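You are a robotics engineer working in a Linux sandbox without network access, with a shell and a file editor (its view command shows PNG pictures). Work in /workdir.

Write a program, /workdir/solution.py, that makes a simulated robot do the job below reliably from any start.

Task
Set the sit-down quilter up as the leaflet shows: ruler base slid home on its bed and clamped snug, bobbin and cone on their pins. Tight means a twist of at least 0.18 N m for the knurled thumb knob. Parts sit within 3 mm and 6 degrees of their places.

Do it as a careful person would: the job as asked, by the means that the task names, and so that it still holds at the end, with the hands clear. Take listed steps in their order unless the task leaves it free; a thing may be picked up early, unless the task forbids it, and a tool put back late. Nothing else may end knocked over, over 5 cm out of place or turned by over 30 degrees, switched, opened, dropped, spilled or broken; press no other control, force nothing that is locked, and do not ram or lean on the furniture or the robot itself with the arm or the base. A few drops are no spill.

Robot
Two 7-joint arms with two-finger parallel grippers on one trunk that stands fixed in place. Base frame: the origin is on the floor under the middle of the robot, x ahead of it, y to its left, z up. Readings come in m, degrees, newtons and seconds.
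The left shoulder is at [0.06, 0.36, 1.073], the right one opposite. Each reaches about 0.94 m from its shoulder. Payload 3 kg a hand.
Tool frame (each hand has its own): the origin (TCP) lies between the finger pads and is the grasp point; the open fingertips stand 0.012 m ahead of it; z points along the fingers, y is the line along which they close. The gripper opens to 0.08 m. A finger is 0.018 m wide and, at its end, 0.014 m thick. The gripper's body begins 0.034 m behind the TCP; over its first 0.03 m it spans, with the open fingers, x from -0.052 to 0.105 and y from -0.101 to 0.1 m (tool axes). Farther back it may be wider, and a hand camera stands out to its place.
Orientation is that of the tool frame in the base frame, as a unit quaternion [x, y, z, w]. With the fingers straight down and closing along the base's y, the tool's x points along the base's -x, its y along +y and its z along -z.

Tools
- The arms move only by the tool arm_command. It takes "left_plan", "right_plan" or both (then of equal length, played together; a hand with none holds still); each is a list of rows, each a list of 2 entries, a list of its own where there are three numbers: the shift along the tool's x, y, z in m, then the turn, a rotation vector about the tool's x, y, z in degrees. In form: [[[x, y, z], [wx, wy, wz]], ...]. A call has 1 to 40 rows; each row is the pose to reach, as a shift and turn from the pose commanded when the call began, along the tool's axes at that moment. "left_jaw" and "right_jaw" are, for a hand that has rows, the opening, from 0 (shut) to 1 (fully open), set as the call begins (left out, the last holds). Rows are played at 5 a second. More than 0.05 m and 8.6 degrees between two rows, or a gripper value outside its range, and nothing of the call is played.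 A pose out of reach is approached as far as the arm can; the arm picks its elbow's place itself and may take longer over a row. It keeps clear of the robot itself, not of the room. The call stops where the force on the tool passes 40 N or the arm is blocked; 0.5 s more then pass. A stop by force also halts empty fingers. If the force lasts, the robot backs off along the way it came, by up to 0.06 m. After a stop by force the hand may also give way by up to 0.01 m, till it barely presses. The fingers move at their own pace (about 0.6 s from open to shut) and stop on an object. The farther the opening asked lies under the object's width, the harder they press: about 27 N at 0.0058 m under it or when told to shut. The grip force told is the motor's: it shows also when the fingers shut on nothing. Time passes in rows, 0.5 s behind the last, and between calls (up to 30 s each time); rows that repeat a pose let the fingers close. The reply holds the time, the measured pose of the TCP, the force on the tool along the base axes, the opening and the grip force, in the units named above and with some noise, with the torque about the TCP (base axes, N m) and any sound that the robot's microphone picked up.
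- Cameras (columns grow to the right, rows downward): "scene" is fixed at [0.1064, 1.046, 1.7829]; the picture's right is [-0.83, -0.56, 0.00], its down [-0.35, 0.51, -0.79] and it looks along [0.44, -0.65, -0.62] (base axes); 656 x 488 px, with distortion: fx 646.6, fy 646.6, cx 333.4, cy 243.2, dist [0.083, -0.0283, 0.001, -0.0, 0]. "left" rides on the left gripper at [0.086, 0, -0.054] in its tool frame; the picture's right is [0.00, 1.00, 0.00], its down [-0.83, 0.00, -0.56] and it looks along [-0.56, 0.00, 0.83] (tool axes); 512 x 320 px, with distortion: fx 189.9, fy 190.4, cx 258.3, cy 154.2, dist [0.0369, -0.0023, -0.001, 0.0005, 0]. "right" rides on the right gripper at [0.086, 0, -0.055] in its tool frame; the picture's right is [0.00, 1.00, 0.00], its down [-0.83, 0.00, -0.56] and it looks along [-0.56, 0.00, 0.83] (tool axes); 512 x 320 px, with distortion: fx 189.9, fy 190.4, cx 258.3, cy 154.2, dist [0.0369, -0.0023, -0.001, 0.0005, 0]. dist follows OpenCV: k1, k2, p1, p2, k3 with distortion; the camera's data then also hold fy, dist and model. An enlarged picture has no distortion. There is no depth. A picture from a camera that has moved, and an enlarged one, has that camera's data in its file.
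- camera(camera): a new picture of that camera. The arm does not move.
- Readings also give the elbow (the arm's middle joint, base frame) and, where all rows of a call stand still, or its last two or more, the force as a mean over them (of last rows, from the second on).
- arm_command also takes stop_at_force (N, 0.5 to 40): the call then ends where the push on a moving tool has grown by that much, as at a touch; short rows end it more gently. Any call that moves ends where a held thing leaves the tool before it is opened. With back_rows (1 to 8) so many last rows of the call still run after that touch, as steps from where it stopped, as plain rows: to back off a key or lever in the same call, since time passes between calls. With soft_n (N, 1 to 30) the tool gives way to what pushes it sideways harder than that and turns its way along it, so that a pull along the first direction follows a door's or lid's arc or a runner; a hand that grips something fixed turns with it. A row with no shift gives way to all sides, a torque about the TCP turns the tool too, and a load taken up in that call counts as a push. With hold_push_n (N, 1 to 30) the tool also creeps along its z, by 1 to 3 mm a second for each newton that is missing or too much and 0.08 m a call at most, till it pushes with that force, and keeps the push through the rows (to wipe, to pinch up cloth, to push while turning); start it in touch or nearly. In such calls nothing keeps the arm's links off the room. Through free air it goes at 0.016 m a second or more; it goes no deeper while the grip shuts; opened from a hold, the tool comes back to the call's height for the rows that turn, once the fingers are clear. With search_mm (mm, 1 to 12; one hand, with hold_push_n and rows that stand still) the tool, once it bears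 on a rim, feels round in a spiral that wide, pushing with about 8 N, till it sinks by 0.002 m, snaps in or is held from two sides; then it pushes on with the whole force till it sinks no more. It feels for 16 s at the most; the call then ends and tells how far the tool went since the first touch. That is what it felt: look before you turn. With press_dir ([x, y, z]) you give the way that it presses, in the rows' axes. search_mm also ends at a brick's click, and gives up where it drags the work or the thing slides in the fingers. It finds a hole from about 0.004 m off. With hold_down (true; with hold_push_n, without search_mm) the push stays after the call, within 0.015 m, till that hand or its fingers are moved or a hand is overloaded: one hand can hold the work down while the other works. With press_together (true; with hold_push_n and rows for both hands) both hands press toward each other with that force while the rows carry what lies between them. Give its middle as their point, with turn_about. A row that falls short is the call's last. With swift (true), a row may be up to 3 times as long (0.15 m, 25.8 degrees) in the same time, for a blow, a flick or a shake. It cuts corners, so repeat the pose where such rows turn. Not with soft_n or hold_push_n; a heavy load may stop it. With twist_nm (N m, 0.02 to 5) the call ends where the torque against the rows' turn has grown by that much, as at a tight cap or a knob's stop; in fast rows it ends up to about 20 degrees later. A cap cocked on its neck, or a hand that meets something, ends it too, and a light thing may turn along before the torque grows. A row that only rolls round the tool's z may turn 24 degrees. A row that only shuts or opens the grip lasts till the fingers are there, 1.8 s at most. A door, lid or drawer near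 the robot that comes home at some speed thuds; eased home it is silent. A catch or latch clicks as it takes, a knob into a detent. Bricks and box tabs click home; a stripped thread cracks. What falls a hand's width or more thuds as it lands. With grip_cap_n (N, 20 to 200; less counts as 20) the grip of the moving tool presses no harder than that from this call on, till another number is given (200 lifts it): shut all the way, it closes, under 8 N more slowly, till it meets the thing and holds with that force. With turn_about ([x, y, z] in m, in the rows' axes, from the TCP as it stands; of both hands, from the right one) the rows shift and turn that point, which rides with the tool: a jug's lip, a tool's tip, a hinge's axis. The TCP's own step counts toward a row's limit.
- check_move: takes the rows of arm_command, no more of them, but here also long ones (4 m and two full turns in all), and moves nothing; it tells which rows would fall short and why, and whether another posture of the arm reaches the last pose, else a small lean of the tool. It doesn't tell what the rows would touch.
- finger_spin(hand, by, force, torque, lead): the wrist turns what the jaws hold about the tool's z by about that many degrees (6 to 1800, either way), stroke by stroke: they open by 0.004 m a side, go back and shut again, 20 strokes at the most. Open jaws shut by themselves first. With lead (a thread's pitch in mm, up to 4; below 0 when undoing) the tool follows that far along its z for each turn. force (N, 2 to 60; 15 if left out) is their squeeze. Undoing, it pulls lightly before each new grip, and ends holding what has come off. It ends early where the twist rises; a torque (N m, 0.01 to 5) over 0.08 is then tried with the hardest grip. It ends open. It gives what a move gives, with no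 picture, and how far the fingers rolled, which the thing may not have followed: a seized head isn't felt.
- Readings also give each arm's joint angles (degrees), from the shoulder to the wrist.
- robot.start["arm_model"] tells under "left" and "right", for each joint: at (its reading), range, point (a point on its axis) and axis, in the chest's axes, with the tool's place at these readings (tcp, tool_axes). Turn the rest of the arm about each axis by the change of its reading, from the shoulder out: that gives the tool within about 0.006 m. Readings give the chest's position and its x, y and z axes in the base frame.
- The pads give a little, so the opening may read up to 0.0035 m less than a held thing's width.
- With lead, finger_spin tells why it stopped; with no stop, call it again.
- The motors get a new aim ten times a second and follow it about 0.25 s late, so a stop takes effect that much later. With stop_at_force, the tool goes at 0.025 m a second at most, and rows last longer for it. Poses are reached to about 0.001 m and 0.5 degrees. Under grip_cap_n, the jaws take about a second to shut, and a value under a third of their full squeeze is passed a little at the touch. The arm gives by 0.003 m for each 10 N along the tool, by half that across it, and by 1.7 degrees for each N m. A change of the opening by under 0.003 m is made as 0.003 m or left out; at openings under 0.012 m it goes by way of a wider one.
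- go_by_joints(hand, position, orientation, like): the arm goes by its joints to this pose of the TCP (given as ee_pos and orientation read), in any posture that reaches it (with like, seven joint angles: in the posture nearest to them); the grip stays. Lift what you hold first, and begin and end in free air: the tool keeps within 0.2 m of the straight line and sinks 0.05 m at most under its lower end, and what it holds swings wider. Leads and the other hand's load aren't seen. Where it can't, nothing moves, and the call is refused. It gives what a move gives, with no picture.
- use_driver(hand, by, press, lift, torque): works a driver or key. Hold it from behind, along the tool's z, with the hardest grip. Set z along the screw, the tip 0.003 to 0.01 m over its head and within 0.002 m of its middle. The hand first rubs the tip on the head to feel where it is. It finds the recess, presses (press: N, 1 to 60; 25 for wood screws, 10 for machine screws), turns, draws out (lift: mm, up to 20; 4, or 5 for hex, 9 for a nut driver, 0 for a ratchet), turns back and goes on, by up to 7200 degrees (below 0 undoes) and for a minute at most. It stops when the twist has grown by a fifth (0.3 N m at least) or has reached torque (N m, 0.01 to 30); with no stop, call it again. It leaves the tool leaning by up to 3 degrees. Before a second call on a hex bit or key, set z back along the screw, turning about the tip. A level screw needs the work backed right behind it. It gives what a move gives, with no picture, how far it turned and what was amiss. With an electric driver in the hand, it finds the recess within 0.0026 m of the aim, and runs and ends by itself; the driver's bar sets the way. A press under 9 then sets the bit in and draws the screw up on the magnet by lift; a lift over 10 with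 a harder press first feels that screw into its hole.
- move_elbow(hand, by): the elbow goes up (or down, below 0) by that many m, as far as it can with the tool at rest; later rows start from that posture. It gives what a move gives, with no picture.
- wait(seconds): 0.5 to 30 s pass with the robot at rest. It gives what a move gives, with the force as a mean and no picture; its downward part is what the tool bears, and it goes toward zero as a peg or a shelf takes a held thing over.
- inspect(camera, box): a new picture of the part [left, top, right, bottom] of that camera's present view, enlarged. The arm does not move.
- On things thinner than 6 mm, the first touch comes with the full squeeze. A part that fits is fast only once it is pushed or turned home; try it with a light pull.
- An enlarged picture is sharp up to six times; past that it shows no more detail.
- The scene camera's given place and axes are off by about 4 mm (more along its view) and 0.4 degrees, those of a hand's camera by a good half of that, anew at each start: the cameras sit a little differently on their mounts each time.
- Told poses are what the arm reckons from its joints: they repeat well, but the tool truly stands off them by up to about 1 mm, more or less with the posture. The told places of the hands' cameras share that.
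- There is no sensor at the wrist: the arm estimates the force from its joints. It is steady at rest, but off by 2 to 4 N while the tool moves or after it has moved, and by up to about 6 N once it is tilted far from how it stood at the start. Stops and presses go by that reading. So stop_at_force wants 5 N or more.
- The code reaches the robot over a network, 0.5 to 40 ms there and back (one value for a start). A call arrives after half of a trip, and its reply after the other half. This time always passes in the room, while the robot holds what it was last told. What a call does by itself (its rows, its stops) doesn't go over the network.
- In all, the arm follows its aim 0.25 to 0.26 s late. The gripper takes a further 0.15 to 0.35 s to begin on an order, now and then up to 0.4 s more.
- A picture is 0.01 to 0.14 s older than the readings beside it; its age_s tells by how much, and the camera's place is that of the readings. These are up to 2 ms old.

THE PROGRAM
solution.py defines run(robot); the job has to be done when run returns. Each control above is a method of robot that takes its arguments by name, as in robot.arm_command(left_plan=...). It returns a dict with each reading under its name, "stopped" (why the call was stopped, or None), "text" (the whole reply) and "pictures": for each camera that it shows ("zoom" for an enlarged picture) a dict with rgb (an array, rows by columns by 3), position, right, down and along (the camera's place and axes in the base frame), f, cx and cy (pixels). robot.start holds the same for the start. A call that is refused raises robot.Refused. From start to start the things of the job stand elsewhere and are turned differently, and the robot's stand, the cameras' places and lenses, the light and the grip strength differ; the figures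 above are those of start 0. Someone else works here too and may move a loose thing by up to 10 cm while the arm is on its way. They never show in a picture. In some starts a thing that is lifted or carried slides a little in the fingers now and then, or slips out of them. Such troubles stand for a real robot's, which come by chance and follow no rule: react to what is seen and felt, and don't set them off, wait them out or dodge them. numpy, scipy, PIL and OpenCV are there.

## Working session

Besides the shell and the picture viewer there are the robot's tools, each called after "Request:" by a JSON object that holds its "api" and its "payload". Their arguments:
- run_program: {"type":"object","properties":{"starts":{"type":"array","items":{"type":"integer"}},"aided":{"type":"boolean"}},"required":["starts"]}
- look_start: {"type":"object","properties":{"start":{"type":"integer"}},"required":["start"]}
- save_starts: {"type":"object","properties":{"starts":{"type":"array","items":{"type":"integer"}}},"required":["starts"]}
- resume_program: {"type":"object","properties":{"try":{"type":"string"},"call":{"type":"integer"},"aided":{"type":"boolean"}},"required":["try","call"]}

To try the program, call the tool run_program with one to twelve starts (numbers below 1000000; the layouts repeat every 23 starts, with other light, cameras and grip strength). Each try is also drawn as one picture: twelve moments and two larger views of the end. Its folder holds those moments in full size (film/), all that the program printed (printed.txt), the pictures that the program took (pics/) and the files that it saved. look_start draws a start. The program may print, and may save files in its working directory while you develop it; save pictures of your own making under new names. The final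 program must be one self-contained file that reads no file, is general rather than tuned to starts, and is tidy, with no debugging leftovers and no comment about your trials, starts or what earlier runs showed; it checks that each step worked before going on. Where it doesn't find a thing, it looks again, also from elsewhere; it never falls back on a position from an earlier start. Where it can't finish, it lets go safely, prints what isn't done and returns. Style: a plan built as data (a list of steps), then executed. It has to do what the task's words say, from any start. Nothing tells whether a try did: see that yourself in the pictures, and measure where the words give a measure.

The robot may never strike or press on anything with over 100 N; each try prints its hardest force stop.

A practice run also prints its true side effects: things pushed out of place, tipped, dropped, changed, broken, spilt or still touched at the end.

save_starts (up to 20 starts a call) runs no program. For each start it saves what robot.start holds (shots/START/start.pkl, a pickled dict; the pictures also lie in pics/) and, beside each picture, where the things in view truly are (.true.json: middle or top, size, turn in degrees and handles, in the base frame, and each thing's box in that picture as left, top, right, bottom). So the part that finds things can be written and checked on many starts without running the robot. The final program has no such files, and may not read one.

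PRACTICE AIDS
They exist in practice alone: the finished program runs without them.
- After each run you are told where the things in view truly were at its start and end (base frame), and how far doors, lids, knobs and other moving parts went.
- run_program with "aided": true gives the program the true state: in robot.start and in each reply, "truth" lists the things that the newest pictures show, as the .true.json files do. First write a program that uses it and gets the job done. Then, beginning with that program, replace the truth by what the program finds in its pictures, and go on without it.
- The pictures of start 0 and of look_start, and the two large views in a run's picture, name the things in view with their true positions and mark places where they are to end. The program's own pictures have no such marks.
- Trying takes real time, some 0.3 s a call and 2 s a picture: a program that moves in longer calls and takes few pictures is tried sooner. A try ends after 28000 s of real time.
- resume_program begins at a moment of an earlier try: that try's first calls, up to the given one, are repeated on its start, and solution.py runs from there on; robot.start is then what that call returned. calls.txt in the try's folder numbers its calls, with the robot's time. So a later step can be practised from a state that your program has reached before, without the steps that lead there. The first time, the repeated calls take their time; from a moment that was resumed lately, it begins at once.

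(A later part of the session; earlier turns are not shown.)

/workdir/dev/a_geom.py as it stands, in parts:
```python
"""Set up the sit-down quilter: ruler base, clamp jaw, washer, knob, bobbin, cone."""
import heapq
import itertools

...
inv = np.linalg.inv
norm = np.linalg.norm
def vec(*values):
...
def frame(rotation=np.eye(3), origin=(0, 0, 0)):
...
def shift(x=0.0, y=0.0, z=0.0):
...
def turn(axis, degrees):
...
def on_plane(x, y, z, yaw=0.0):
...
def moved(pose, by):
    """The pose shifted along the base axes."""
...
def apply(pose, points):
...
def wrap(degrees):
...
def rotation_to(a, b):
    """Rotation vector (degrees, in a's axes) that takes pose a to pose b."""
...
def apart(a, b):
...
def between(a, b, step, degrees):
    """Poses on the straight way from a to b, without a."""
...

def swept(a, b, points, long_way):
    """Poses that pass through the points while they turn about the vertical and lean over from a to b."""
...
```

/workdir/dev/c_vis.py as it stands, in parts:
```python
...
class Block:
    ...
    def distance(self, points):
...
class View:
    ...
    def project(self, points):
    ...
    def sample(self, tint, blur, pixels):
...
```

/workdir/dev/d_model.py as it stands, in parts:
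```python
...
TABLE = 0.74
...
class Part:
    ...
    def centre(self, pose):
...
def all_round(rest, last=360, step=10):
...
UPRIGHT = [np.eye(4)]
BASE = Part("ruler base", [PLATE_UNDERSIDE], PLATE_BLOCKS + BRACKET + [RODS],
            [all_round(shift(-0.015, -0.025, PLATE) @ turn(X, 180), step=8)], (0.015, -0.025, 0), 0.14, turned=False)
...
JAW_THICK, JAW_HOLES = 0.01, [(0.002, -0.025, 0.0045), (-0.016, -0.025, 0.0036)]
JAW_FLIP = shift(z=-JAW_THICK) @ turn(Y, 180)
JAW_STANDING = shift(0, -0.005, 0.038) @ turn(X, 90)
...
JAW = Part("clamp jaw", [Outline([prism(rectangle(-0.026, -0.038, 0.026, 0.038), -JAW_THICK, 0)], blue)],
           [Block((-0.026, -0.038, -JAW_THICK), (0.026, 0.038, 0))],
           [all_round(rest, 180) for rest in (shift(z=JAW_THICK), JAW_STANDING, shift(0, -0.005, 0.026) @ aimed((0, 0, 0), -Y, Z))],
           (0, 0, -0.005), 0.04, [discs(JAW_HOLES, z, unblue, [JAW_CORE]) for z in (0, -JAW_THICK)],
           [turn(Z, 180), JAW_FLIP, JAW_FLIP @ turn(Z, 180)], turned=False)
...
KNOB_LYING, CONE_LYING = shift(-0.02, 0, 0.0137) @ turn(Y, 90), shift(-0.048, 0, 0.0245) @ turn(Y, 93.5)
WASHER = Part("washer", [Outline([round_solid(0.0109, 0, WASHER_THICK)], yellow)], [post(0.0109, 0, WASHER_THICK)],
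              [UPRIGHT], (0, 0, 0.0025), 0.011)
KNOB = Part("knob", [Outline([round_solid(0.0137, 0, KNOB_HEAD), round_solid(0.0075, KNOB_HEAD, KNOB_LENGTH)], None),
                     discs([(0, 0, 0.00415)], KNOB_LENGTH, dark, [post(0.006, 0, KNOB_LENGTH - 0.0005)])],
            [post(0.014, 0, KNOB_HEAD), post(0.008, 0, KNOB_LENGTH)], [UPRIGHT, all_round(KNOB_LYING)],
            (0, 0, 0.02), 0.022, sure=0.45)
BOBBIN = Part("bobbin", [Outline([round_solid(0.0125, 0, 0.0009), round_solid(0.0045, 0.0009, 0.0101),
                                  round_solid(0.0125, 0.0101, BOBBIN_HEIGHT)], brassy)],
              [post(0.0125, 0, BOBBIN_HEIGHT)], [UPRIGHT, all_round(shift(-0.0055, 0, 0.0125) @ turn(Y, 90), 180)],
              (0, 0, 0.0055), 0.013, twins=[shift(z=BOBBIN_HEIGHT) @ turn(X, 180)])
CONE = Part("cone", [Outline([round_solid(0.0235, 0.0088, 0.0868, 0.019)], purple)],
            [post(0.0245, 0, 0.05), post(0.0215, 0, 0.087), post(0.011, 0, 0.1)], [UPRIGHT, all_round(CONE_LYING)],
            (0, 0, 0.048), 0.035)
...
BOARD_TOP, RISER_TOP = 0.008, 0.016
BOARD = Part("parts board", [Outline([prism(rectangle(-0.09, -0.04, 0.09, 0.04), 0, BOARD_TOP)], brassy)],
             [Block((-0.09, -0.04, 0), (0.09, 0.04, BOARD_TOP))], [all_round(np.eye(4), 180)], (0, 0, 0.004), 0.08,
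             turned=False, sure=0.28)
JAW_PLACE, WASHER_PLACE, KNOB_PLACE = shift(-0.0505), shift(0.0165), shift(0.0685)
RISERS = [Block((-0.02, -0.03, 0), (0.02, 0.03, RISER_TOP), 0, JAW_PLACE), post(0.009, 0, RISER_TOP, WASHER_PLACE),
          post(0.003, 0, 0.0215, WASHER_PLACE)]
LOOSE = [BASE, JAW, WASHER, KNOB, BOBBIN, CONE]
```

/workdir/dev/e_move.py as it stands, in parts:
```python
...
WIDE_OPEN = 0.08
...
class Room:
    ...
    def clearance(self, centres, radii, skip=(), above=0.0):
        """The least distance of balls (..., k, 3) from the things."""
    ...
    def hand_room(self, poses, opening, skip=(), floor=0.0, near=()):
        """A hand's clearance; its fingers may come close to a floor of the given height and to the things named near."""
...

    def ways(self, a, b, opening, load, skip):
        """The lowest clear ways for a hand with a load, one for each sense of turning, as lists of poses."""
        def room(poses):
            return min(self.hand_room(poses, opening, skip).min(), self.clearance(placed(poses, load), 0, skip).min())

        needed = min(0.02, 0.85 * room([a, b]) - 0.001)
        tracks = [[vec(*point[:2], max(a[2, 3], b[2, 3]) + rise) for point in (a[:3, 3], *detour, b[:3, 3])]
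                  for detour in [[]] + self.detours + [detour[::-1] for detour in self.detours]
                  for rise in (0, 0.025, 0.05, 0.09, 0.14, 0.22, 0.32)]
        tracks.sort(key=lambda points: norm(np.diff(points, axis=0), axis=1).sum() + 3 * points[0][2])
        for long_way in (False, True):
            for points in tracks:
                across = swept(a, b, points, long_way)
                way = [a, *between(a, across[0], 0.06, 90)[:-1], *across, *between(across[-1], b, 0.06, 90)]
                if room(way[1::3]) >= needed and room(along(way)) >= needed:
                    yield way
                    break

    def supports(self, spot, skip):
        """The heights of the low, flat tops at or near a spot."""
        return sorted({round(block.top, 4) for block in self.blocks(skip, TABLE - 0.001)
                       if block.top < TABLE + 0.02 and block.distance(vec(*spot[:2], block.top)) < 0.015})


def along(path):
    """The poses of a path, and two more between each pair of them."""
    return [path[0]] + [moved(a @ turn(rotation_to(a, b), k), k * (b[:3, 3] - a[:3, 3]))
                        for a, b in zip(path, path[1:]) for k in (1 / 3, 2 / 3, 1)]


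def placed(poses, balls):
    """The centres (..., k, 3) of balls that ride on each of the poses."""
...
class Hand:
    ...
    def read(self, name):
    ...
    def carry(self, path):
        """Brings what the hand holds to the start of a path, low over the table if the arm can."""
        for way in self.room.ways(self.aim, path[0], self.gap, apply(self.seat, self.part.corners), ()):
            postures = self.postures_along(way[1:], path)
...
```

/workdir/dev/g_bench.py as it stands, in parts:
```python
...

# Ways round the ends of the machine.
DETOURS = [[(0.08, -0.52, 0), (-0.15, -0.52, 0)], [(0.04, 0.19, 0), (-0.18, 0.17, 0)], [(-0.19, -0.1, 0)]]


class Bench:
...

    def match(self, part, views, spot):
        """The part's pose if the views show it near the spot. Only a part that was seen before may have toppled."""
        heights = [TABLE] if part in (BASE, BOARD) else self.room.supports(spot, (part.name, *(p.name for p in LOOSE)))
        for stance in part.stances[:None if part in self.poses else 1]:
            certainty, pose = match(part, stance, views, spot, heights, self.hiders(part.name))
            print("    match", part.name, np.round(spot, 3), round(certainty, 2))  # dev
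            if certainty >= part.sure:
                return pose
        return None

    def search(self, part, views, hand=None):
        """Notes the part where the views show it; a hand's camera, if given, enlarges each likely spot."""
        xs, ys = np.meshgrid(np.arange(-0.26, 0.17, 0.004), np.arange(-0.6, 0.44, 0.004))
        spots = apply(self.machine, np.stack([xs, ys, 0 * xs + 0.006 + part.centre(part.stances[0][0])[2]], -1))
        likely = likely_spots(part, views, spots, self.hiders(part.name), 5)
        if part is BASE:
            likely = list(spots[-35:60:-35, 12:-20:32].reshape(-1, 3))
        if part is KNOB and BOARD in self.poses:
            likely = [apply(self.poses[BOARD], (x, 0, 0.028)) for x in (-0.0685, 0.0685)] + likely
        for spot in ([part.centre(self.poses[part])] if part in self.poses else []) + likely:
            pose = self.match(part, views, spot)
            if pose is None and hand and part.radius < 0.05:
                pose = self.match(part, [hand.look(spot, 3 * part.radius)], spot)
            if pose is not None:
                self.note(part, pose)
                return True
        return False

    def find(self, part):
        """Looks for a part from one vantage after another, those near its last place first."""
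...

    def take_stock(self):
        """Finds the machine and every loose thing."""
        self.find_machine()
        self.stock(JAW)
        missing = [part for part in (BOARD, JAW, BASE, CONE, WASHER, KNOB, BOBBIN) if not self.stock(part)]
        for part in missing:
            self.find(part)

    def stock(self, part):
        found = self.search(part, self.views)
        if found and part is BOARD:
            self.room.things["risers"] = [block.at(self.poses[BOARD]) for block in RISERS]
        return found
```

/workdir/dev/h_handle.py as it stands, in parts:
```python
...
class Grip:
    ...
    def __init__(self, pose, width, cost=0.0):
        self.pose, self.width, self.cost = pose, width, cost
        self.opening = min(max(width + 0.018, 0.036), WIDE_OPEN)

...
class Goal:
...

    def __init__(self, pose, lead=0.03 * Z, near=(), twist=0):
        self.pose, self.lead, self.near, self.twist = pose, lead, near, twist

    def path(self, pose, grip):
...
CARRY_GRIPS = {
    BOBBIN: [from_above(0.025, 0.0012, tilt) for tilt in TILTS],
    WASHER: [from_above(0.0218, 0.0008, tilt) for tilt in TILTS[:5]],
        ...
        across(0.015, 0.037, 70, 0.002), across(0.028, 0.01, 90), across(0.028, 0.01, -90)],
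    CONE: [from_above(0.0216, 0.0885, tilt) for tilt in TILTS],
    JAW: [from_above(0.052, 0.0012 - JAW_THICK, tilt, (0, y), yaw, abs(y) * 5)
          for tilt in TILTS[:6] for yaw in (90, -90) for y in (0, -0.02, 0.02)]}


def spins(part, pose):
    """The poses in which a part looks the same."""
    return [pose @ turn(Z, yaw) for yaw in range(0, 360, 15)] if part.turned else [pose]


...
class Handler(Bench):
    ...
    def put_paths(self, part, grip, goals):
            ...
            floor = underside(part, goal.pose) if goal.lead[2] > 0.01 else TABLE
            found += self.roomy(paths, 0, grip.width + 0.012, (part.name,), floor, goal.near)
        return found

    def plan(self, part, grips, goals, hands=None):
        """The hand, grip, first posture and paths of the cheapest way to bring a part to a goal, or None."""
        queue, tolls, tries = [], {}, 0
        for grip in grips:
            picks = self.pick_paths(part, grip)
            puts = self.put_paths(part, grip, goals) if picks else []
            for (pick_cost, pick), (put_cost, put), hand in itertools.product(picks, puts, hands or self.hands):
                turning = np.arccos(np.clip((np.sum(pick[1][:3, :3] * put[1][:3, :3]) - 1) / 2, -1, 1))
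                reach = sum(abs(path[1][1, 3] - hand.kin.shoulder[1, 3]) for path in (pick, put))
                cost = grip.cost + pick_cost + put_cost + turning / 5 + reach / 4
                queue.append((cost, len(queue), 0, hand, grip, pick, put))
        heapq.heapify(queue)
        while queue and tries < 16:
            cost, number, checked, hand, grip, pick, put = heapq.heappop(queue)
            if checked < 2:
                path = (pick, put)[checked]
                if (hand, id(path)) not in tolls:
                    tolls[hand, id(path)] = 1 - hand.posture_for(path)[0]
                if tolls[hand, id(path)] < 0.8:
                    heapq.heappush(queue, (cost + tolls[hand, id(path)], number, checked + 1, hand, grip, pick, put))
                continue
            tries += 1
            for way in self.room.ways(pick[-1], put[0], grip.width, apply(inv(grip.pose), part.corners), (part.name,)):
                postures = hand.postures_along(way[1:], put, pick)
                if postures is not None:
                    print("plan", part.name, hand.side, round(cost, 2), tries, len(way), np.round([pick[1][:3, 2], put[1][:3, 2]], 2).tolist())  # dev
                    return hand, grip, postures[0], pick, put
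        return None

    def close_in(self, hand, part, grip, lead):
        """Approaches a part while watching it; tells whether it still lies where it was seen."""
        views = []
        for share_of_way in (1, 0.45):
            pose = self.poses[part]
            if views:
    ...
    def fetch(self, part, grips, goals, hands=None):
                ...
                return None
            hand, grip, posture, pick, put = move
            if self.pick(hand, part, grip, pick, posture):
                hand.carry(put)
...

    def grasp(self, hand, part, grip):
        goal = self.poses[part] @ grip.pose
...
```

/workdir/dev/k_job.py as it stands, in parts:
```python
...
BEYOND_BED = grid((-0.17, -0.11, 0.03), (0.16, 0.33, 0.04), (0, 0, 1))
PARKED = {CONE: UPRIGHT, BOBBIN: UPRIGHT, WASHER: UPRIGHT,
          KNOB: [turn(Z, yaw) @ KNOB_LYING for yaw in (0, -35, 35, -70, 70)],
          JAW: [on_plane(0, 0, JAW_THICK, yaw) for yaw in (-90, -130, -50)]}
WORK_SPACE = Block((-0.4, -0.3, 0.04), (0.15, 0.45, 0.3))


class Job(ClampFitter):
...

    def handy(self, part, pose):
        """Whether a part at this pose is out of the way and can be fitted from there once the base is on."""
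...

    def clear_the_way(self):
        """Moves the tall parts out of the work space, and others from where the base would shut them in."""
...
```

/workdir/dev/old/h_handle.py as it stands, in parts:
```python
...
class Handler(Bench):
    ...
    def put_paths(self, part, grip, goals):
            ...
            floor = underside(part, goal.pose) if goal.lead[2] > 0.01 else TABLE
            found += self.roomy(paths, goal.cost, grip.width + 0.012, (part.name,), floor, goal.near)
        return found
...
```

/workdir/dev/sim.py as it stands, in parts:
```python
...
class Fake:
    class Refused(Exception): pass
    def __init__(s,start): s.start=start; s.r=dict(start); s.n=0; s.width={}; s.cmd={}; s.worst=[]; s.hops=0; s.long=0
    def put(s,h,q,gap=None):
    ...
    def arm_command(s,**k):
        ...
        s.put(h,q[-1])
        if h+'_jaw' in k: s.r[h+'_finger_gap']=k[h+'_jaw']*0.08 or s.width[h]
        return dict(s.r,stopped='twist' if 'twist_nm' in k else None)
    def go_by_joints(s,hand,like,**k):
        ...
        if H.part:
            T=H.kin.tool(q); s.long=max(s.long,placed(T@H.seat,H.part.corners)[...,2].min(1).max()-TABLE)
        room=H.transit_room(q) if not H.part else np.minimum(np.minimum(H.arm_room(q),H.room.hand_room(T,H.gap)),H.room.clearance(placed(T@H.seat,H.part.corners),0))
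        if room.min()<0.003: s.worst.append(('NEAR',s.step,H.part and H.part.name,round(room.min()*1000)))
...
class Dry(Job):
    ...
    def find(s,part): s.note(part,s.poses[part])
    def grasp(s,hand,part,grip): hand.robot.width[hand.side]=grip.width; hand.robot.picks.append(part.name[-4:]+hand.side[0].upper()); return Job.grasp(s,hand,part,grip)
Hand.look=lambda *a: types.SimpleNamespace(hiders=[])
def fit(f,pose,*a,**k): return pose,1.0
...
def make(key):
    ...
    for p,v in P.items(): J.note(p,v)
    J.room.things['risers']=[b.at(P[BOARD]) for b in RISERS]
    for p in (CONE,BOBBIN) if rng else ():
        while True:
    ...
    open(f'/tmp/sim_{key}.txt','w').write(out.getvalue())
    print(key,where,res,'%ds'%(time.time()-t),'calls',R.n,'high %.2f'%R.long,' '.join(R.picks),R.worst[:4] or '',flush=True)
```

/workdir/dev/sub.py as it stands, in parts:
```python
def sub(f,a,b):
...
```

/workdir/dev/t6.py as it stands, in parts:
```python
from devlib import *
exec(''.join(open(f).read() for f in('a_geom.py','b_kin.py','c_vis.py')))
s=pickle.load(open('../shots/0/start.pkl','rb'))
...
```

View /workdir/pics/a.png

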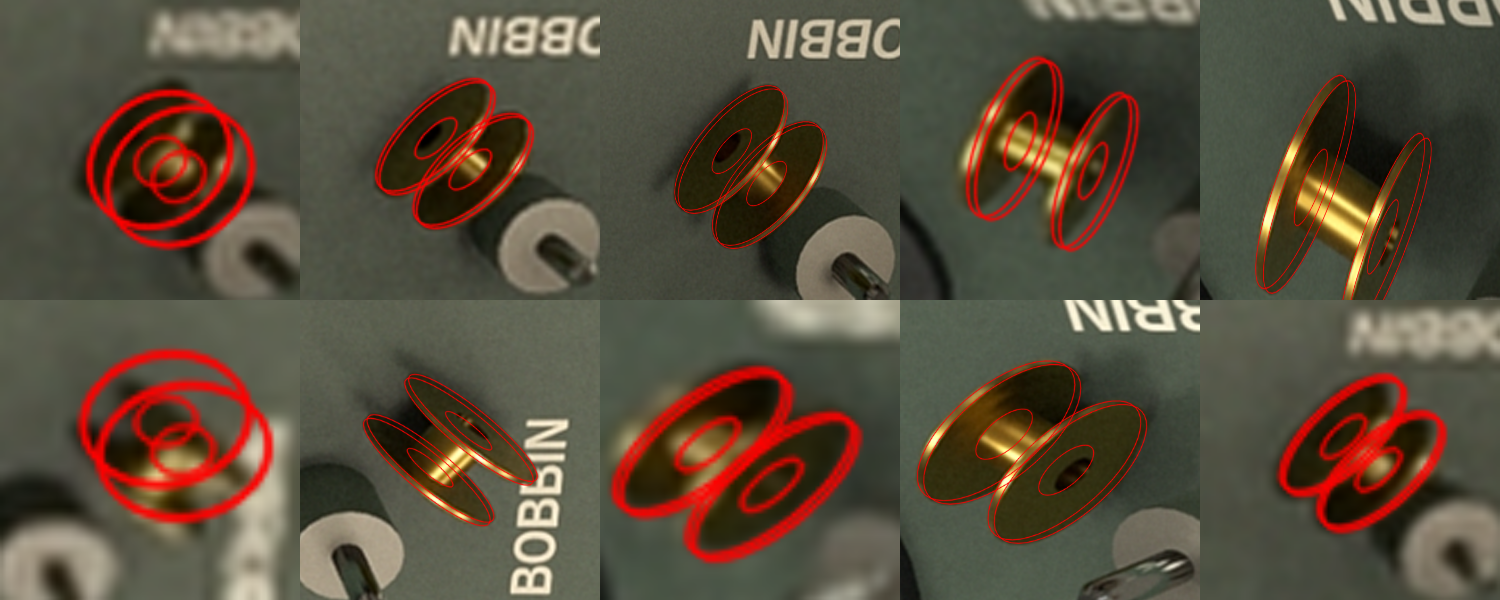

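```bash
cd /workdir/dev; python3 - <<'P'
from sub import sub
import re
def block(f,start,end,new):
    s=open(f).read(); i=s.index(start); j=s.index(end,i) if end else len(s); open(f,'w').write(s[:i]+new+s[j:])
# ---- geometry
block('a_geom.py','def swept(',None,'''def swept(a, b, points, turning, long_way):
    """Poses through the points that turn about the vertical and lean over from a to b.

    turning tells between which shares of the way they do so.
    """
    x, y, z, w = Rotation.from_matrix(b[:3, :3] @ a[:3, :3].T).as_quat()
    yaw = wrap(2 * np.degrees(np.arctan2(z, w)))
    yaw -= 360 * np.sign(yaw) * long_way
    lean = rotation_to(a, turn(Z, -yaw) @ b)
    lengths = np.r_[0, np.cumsum(norm(np.diff(points, axis=0), axis=1) + 1e-9)]
    knots = np.array([(0, 0), (turning[0], 0), (turning[1], 1), (1, 1)])
    steps = np.diff(knots, axis=0) * (lengths[-1] / 0.05, np.hypot(yaw, norm(lean)) / 15)
    marks = np.r_[0, np.cumsum(np.ceil(steps.max(1)) + 1e-9)]
    shares = np.transpose([np.interp(np.arange(marks[-1]), marks, knot) for knot in knots.T])
    return [frame((turn(Z, k * yaw) @ a @ turn(lean, k))[:3, :3],
                  [np.interp(share * lengths[-1], lengths, axis) for axis in np.transpose(points)])
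            for share, k in shares]
''')
# ---- ways
block('e_move.py','    def ways(','    def supports(','''    def ways(self, a, b, opening, load, skip):
        """A few clear ways for a hand with a load, as (cost, poses). Low and short ones come first."""
        def room(poses):
            return min(self.hand_room(poses, opening, skip).min(), self.clearance(placed(poses, load), 0, skip).min())

        needed, count = min(0.015, 0.85 * room([a, b]) - 0.001), 0
        tracks = [np.array([a[:3, 3], *detour, b[:3, 3]]) * (1, 1, 0)
                  for detour in [[]] + self.detours + [detour[::-1] for detour in self.detours]]
        lengths = [norm(np.diff(track, axis=0), axis=1).sum() for track in tracks]
        queue = [(0.7 * length + 0.1 * (turning != (0, 1)) + 0.3 * long_way, 0.0, index, turning, long_way)
                 for index, length in enumerate(lengths) if length < lengths[0] + 0.45
                 for turning in ((0, 1), (0, 0), (1, 1)) for long_way in (False, True)]
        heapq.heapify(queue)
        shapes = {}
        while queue and count < 5:
            cost, rise, index, *style = heapq.heappop(queue)
            if not rise:
                shapes[index, tuple(style)] = swept(a, b, tracks[index], *style)
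            across = [moved(pose, (min(a[2, 3], b[2, 3]) + rise) * Z) for pose in shapes[index, tuple(style)]]
            more = 0.015 + 0.2 * rise
            if room(across[::3]) >= needed:
                way = [a, *between(a, across[0], 0.06, 90)[:-1], *across, *between(across[-1], b, 0.06, 90)]
                if room(along(way)) >= needed:
                    yield cost, way
                    count, more = count + 1, more + 0.05
            if rise + more < 0.35:
                heapq.heappush(queue, (cost + 4 * more, rise + more, index, *style))

''')
sub('e_move.py','for way in self.room.ways(self.aim','for _, way in self.room.ways(self.aim')
# ---- bench
sub('g_bench.py','''# Ways round the ends of the machine.
DETOURS = [[(0.08, -0.52, 0), (-0.15, -0.52, 0)], [(0.04, 0.19, 0), (-0.18, 0.17, 0)], [(-0.19, -0.1, 0)]]
''','''# Ways round the machine's ends, before its bed and past its pins.
DETOURS = [[(0.08, -0.52, 0), (-0.15, -0.52, 0)], [(0.04, 0.19, 0), (-0.18, 0.17, 0)], [(-0.19, -0.1, 0)],
           [(-0.105, -0.25, 0), (-0.105, -0.41, 0)], [(-0.19, -0.22, 0), (-0.19, -0.41, 0)]]
''')
block('g_bench.py','    def match(','    def find(','''    def match(self, part, views, spot):
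        """The part's pose if the views show it near the spot. Only a part that was seen before may have toppled."""
        heights = [TABLE] if part in (BASE, BOARD) else self.room.supports(spot, (part.name, *(p.name for p in LOOSE)))
        hiders, best = self.hiders(part.name), (part.sure, None)
        for stance in part.stances[:None if part in self.poses else 1]:
            certainty, pose = match(part, stance, views, spot, heights, hiders)
            print("    match", part.name, np.round(spot, 3), round(certainty, 2))  # dev
            if certainty > best[0] and all(block.distance(part.centre(pose)) > 0 for block in hiders):
                best = certainty, pose
        return best[1]

    def search(self, part, views, hand=None):
        """Notes the part where the views show it; a hand's camera, if given, enlarges each likely spot."""
        xs, ys = np.meshgrid(np.arange(-0.26, 0.17, 0.004), np.arange(-0.6, 0.44, 0.004))
        spots = apply(self.machine, np.stack([xs, ys, 0 * xs + 0.006 + part.centre(part.stances[0][0])[2]], -1))
        likely = likely_spots(part, views, spots, self.hiders(part.name), 5)
        if part is BASE:
            likely = list(spots[-35:60:-35, 12:-20:32].reshape(-1, 3))
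        if part is KNOB and BOARD in self.poses and KNOB not in self.poses:
            likely = [apply(self.poses[BOARD] @ KNOB_PLACE, 0.028 * Z)] + likely
        for spot in ([part.centre(self.poses[part])] if part in self.poses else []) + likely:
            pose = self.match(part, [hand.look(spot, 3 * part.radius)] if hand and part is not BASE else views, spot)
            if pose is not None:
                self.note(part, pose)
                return True
        return False

''')
block('g_bench.py','    def take_stock(',None,'''    def take_stock(self):
        """Finds the machine and every loose thing."""
        self.find_machine()
        self.search(JAW, self.views)
        if self.search(BOARD, self.views):
            self.find_risers()
        for part in [part for part in (JAW, BASE, CONE, WASHER, KNOB, BOBBIN) if not self.search(part, self.views)]:
            self.find(part)

    def find_risers(self):
        """Turns the board's pose so that its risers are at the end where the jaw's blue is."""
        def blueness(board):
            spot = apply(board @ JAW_PLACE, (RISER_TOP + JAW_THICK) * Z)
            return max(view.sample(blue, 2, view.project(spot)[None, None])[0, 0]
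                       for view in sharpest(self.views, spot, ()) or self.views)

        self.poses[BOARD] = max(all_round(np.eye(4), step=180), key=lambda spin: blueness(self.poses[BOARD] @ spin))
''')
block('g_bench.py','        self.poses[BOARD] = max(all_round',None,'''        self.note(BOARD, max(self.poses[BOARD], self.poses[BOARD] @ turn(Z, 180), key=blueness))
        self.room.things["risers"] = [block.at(self.poses[BOARD]) for block in RISERS]
''')
sub('g_bench.py','''        self.search(JAW, self.views)
        if self.search(BOARD''','''        self.search(JAW, self.views)
        if self.search(BOARD''')
# ---- handler
sub('h_handle.py','self.opening = min(max(width + 0.018, 0.036), WIDE_OPEN)','self.opening = max(width + 0.011, 0.03)')
sub('h_handle.py','''    BOBBIN: [from_above(0.025, 0.0012, tilt) for tilt in TILTS],''','''    BOBBIN: [from_above(0.025, 0.0012, tilt) for tilt in TILTS + (66,)],''')
sub('h_handle.py','''    CONE: [from_above(0.0216, 0.0885, tilt) for tilt in TILTS],
    JAW: [from_above(0.052, 0.0012 - JAW_THICK, tilt, (0, y), yaw, abs(y) * 5)
          for tilt in TILTS[:6] for yaw in (90, -90) for y in (0, -0.02, 0.02)]}
''','''    CONE: [from_above(0.0216, 0.0885, tilt) for tilt in TILTS] + [
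        across(0.041, 0.06, tilt, cost=0.5) for tilt in (65, 90, -65, -90)],
    JAW: [from_above(0.052, 0.0012 - JAW_THICK, tilt, (0, y), yaw, abs(y) * 5)
          for tilt in TILTS[:6] for yaw in (90, -90) for y in (0, -0.02, 0.02)]}
CARRY_GRIPS[JAW] += [Grip(side @ from_above(0.052, 0.001 - JAW_THICK, tilt, (0, 0.018), 90).pose, 0.052, 0.3)
                     for side in (np.eye(4), JAW_FLIP) for tilt in (45, 52)]
Move = collections.namedtuple("Move", "cost hand grip posture pick put")
''')
sub('a_geom.py','import heapq\n','import collections\nimport heapq\n')
sub('h_handle.py','''    return [pose @ turn(Z, yaw) for yaw in range(0, 360, 15)] if part.turned else [pose]
''','''    if not part.turned:
        return [pose]
    return [pose @ twin @ turn(Z, yaw) for twin in UPRIGHT + part.twins for yaw in range(0, 360, 15)]
''')
block('h_handle.py','    def plan(','    def close_in(','''    def plan(self, part, grips, goals, hands=None):
        """The cheapest move that brings a part to one of the goals, or None."""
        queue, tolls, moves, tries = [], {}, [], 0
        for grip in grips:
            picks = self.pick_paths(part, grip)
            puts = self.put_paths(part, grip, goals) if picks else []
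            for (pick_cost, pick), (put_cost, put), hand in itertools.product(picks, puts, hands or self.hands):
                turning = np.arccos(np.clip((np.sum(pick[1][:3, :3] * put[1][:3, :3]) - 1) / 2, -1, 1))
                reach = sum(abs(path[1][1, 3] - hand.kin.shoulder[1, 3]) for path in (pick, put))
                cost = grip.cost + pick_cost + put_cost + turning / 5 + reach / 4
                queue.append((cost, len(queue), 0, hand, grip, pick, put))
        heapq.heapify(queue)
        while queue and tries < (6 if moves else 16):
            cost, number, checked, hand, grip, pick, put = heapq.heappop(queue)
            if moves and cost + 0.7 * apart(pick[1], put[1])[0] + 0.15 > moves[0].cost:
                break
            if checked < 2:
                path = (pick, put)[checked]
                if (hand, id(path)) not in tolls:
                    tolls[hand, id(path)] = 1 - hand.posture_for(path)[0]
                if tolls[hand, id(path)] < 0.8:
                    heapq.heappush(queue, (cost + tolls[hand, id(path)], number, checked + 1, hand, grip, pick, put))
                continue
            tries += 1
            load = apply(inv(grip.pose), part.corners)
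            for toll, way in self.room.ways(pick[-1], put[0], grip.width, load, (part.name,)):
                postures = hand.postures_along(way[1:], put, pick)
                if postures is not None:
                    moves = sorted(moves + [Move(cost + toll, hand, grip, postures[0], pick, put)], key=lambda m: m.cost)
                    break
        if moves: print("plan", part.name, moves[0].hand.side, round(moves[0].cost, 2), tries, np.round([moves[0].pick[1][:3, 2], moves[0].put[1][:3, 2]], 2).tolist())  # dev
        return moves[0] if moves else None

''')
sub('h_handle.py','            hand, grip, posture, pick, put = move\n','            _, hand, grip, posture, pick, put = move\n')
sub('h_handle.py','''    def grasp(self''','''    def within_grasp(self, part):
        """Whether a hand can easily pick the part up where it lies."""
        return any(hand.posture_for(path)[0] > 0.25 + cost / 4 for grip in CARRY_GRIPS[part]
                   for cost, path in self.pick_paths(part, grip) for hand in self.hands)

    def drag_path(self, part):
        """A hand and a path on which its shut fingers draw a part along to where it can be picked up, or None."""
        pose = self.poses[part]
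        top = shift(*part.centre(pose)[:2], max(block.at(pose).top for block in part.blocks))
        presses = [top @ from_above(0, 0, tilt, yaw=yaw).pose for tilt in (0, 25, 45, 58) for yaw in range(0, 360, 8)]
        presses = [at for at, room in zip(presses, self.room.hand_room(presses, 0, (part.name,))) if room > 0.002]
        reached = [(hand, at) for hand in self.hands for at in presses if hand.posture_for([at])[0] > 0.1]
        for length, heading in itertools.product((0.04, 0.08, 0.12, 0.17), range(0, 360, 30)):
            way = length * (self.machine @ turn(Z, heading))[:3, 0]
            track = part.centre(pose) + np.linspace(0, 1, 20)[:, None, None] * way
            room = self.room.clearance(track, part.radius, (part.name, "table"), top[2, 3] - 0.008)
            if room.min() < min(room[0] - 0.001, 0.004) or track[-1, 0, 0] < self.room.table_front + 0.04:
                continue
            options = []
            for hand, at in reached:
                path = [at @ shift(z=-0.06), at, moved(at, way), moved(at, way) @ shift(z=-0.04)]
                room = self.room.hand_room(along(path), 0, (part.name,)).min()
                if room > 0.002 and len(options) < 12:
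                    options.append((min(room / 0.014, hand.posture_for(path)[0]), hand, path))
            rating, hand, path = max(options, key=lambda option: option[0], default=(0, None, None))
            self.note(part, moved(pose, way))
            helps = rating > 0.1 and self.within_grasp(part)
            self.note(part, pose)
            if helps:
                print("drag", part.name, hand.side, round(rating, 2), np.round(way, 2), np.round(path[1][:3, 2], 2))  # dev
                return hand, path
        return None

    def drag_out(self, part):
        """Draws a part out of a spot where no hand can close on it."""
        for _ in range(4):
            found = not self.within_grasp(part) and self.drag_path(part)
            if not found:
                return
            hand, (start, at, end, away) = found
            grip = Grip(inv(self.poses[part]) @ at, 0)
            self.stand_by(hand.other)
            hand.travel([start, at, end, away], 0)
            if self.close_in(hand, part, grip, start[:3, 3] - at[:3, 3]):
                hand.slide(moved(self.poses[part] @ grip.pose, -0.0025 * Z), step=0.003, stop_at_force=7)
                hand.slide(moved(hand.aim, end[:3, 3] - at[:3, 3]), step=0.005, stop_at_force=15)
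                self.note(part, moved(self.poses[part], (hand.aim[:3, 3] - at[:3, 3]) * (1, 1, 0)))
                hand.go(moved(hand.aim, 0.005 * Z), step=0.005)
            hand.go(hand.aim @ shift(z=-0.035), opening=0.03)
            self.look_again(hand, part)

    def grasp(self''')
# ---- job
block('k_job.py','PARKED = ','WORK_SPACE','''PARKED = {CONE: UPRIGHT, BOBBIN: UPRIGHT, WASHER: UPRIGHT,
          KNOB: [turn(Z, yaw) @ KNOB_LYING for yaw in (0, -35, 35, -70, 70)],
          JAW: [on_plane(0, 0, JAW_THICK, yaw) for yaw in (-90, -130, -50, 90)]}
STOOD_UP = [turn(Z, yaw) @ JAW_STANDING for yaw in (0, -30, 180, -150, -60, -120)]
''')
block('k_job.py','    def handy(','    def clear_the_way(','''    def fitting_cost(self, part, pose):
        """What it takes to fit a part from a pose once the base is on; infinite if it would be in the way there."""
        if self.poses[BASE][2, 2] < 0 and WORK_SPACE.distance(apply(self.on_machine(pose), part.corners)).min() < 0:
            return np.inf
        poses, things = dict(self.poses), dict(self.room.things)
        self.note(BASE, self.on_bed(HOME))
        self.note(part, pose)
        move = self.plan(part, *self.use(part))
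        self.poses, self.room.things = poses, things
        return move.cost if move else np.inf

    def free_spots(self, part):
        """The part's own spot and others on the table, well apart from each other, the clearest and nearest first."""
        pose = self.poses[part]
        points = apply(self.machine, np.vstack([BESIDE_MACHINE, BEFORE_MACHINE, BEYOND_BED]))
        if self.poses[BASE][2, 2] < 0:
            points = points[:-len(BEYOND_BED)]
        room = self.room.clearance(points[:, None] + 0.01 * Z, part.radius, (part.name, "table"))
        costs = 8 * np.maximum(0.06 - room, 0) + 0.5 * norm(points - pose[:3, 3], axis=1)
        spots = [vec(*part.centre(pose)[:2], underside(part, pose))] * (len(PARKED[part]) > 1)
        for index in np.argsort(costs):
            if room[index] > 0.015 and all(norm(points[index] - spot) > 0.05 for spot in spots):
                spots.append(points[index])
        return spots

    def parking_goals(self, part):
        """Poses at the spot from where a part, first moved there, is fitted most easily."""
        face_down = part is JAW and self.poses[JAW][2, 2] < -0.5
        choices = []
        for spot in self.free_spots(part):
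            poses = [frame(self.machine[:3, :3], spot) @ rest for rest in (STOOD_UP if face_down else PARKED[part])]
            goals = [Goal(pose, cost=self.fitting_cost(part, pose)) for pose in poses
                     if self.room.clearance(apply(pose, part.corners), 0, (part.name,), spot[2] + 0.001) > 0.004]
            goals = [goal for goal in goals if goal.cost < np.inf]
            move = self.plan(part, CARRY_GRIPS[part], goals) if goals else None
            if move:
                choices.append((move.cost, goals))
                print("park", part.name, np.round(apply(inv(self.machine), spot), 2), round(move.cost, 2))  # dev
            if len(choices) == 3 or move and move.cost < 2:
                break
        return min(choices, key=lambda choice: choice[0], default=(0, []))[1]

    def make_handy(self, part):
        """Moves a part, if need be, to a spot from where it can be fitted; tells whether it lies at one."""
        self.locate(part)
        self.drag_out(part)
        if self.fitting_cost(part, self.poses[part]) < np.inf:
            return True
        fetched = self.fetch(part, CARRY_GRIPS[part], self.parking_goals(part))
        if fetched:
            self.put_down(*fetched)
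        return bool(fetched)

''')
sub('h_handle.py','''    def __init__(self, pose, lead=0.03 * Z, near=(), twist=0):
        self.pose, self.lead, self.near, self.twist = pose, lead, near, twist
''','''    def __init__(self, pose, lead=0.025 * Z, near=(), twist=0, cost=0.0):
        self.pose, self.lead, self.near, self.twist, self.cost = pose, lead, near, twist, cost
''')
sub('h_handle.py','self.roomy(paths, 0, grip.width + 0.012','self.roomy(paths, goal.cost, grip.width + 0.012')
sub('sim.py',"    J.room.things['risers']=[b.at(P[BOARD]) for b in RISERS]\n","    B=P[BOARD] if apply(inv(P[BOARD]),P[JAW][:3,3])[0]<0 else P[BOARD]@turn(Z,180)\n    J.note(BOARD,B); J.room.things['risers']=[b.at(B) for b in RISERS]\n")
sub('sim.py',"            T=H.kin.tool(q); s.long=max(s.long,placed(T@H.seat,H.part.corners)[...,2].min(1).max()-TABLE)\n","            T=H.kin.tool(q); s.hs[-1].append(placed(T@H.seat,H.part.corners)[...,2].min(1).mean()-TABLE)\n")
sub('sim.py',"s.hops=0; s.long=0","s.hops=0; s.hs=[]")
sub('sim.py',"hand.robot.picks.append(","hand.robot.hs.append([]); hand.robot.picks.append(")
sub('sim.py',"'high %.2f'%R.long,' '.join(R.picks)","' '.join('%s:%dx%d'%(p.strip(),len(h),1000*np.mean(h or [0])) for p,h in zip(R.picks,R.hs))")
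sub('sim.py',"or s.width[h]","or s.width.get(h,0)*(k.get('stop_at_force') is None and len(poses)==6 and s.grasping)")
sub('sim.py',"; return Job.grasp(s,hand,part,grip)","; return Job.grasp(s,hand,part,grip)\n    def square_jaw(s): return True")
sub('sim.py',"s.n=0; s.width={}","s.n=0; s.grasping=True; s.width={}")
P
export OMP_NUM_THREADS=1; (python3 sim.py 0 2 3 > /tmp/a.txt 2>&1 & python3 sim.py 1 10 8 > /tmp/b.txt 2>&1; wait); cat /tmp/a.txt /tmp/b.txt; grep -h -E "^(park|drag)" /tmp/sim_{0,2,3,1,10,8}.txt
```

```text
0 M(0.83,0.21) bob(-212,-188) con(-147,-445) ok 50s calls 319 knobL:9x37 baseL:6x26 baseL:24x40 jawL:11x48 sherL:12x48 knobL:5x34 bbinR:3x67 coneR:3x85 
2 M(0.78,0.11) bob(-56,93) con(27,-556) ok 262s calls 376 knobR:9x57 bbinR:16x76 jawL:4x42 baseL:5x26 baseL:24x40 jawL:9x50 sherL:12x80 knobR:12x103 bbinR:10x70 coneR:7x90 
3 M(0.78,0.11) bob(73,-53) con(-163,-187) FAIL 8 no hand can bring the bobbin to its place 252s calls 291 coneR:11x92 knobL:9x38 baseL:6x26 baseL:24x40 jawL:11x50 sherL:12x64 knobR:5x35 
1 M(0.78,0.11) bob(-228,-199) con(-133,-458) ok 244s calls 358 knobL:8x38 jawR:16x124 baseL:6x26 baseL:24x40 jawR:15x126 sherL:12x81 knobL:5x34 bbinR:4x68 coneR:4x87 
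10 M(0.78,0.16) bob(79,-376) con(-93,-197) ok 103s calls 381 coneR:7x38 knobL:9x38 jawL:5x40 baseL:4x26 baseL:26x39 jawL:8x41 sherL:14x101 knobL:4x35 bbinR:15x105 coneR:4x87 
8 M(0.88,0.06) bob(-93,-206) con(-91,-516) ok 84s calls 385 knobR:9x37 bbinR:9x74 jawL:13x41 baseL:6x26 baseL:24x40 jawL:16x92 sherL:12x80 knobR:4x35 bbinR:8x70 coneR:5x89 
park knob [-0.22 -0.1   0.  ] 1.43
park knob [-0.16 -0.49  0.  ] 2.0
park bobbin [-0.06 -0.47  0.  ] 2.09
park bobbin [-0.06 -0.53  0.  ] 1.99
park clamp jaw [-0.16 -0.04  0.02] 1.96
park cone [-0.16 -0.49  0.  ] 0.96
park knob [-0.22 -0.16  0.  ] 1.45
park knob [-0.16 -0.08  0.01] 2.13
park knob [-0.22  0.02  0.  ] 1.5
park clamp jaw [-0.12  0.03  0.02] 2.69
park clamp jaw [-0.02 -0.49  0.  ] 2.95
park clamp jaw [-0.06 -0.53  0.  ] 2.41
park cone [-0.1  -0.49  0.  ] 0.8
park knob [-0.22 -0.14  0.  ] 1.48
drag bobbin right 0.37 [-0.   -0.04  0.  ] [ 0.07  0.7  -0.71]
park clamp jaw [-0.12  0.06  0.02] 2.6
park clamp jaw [-0.22 -0.04  0.  ] 0.94
park knob [-0.19 -0.11  0.01] 2.04
park knob [-0.2  -0.49  0.  ] 2.77
park knob [-0.22 -0.18  0.  ] 1.64
drag bobbin right 0.95 [0.   0.04 0.  ] [ 0.51 -0.49 -0.71]
park bobbin [-0.18 -0.47  0.  ] 1.01
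park clamp jaw [-0.15  0.    0.02] 2.61
```

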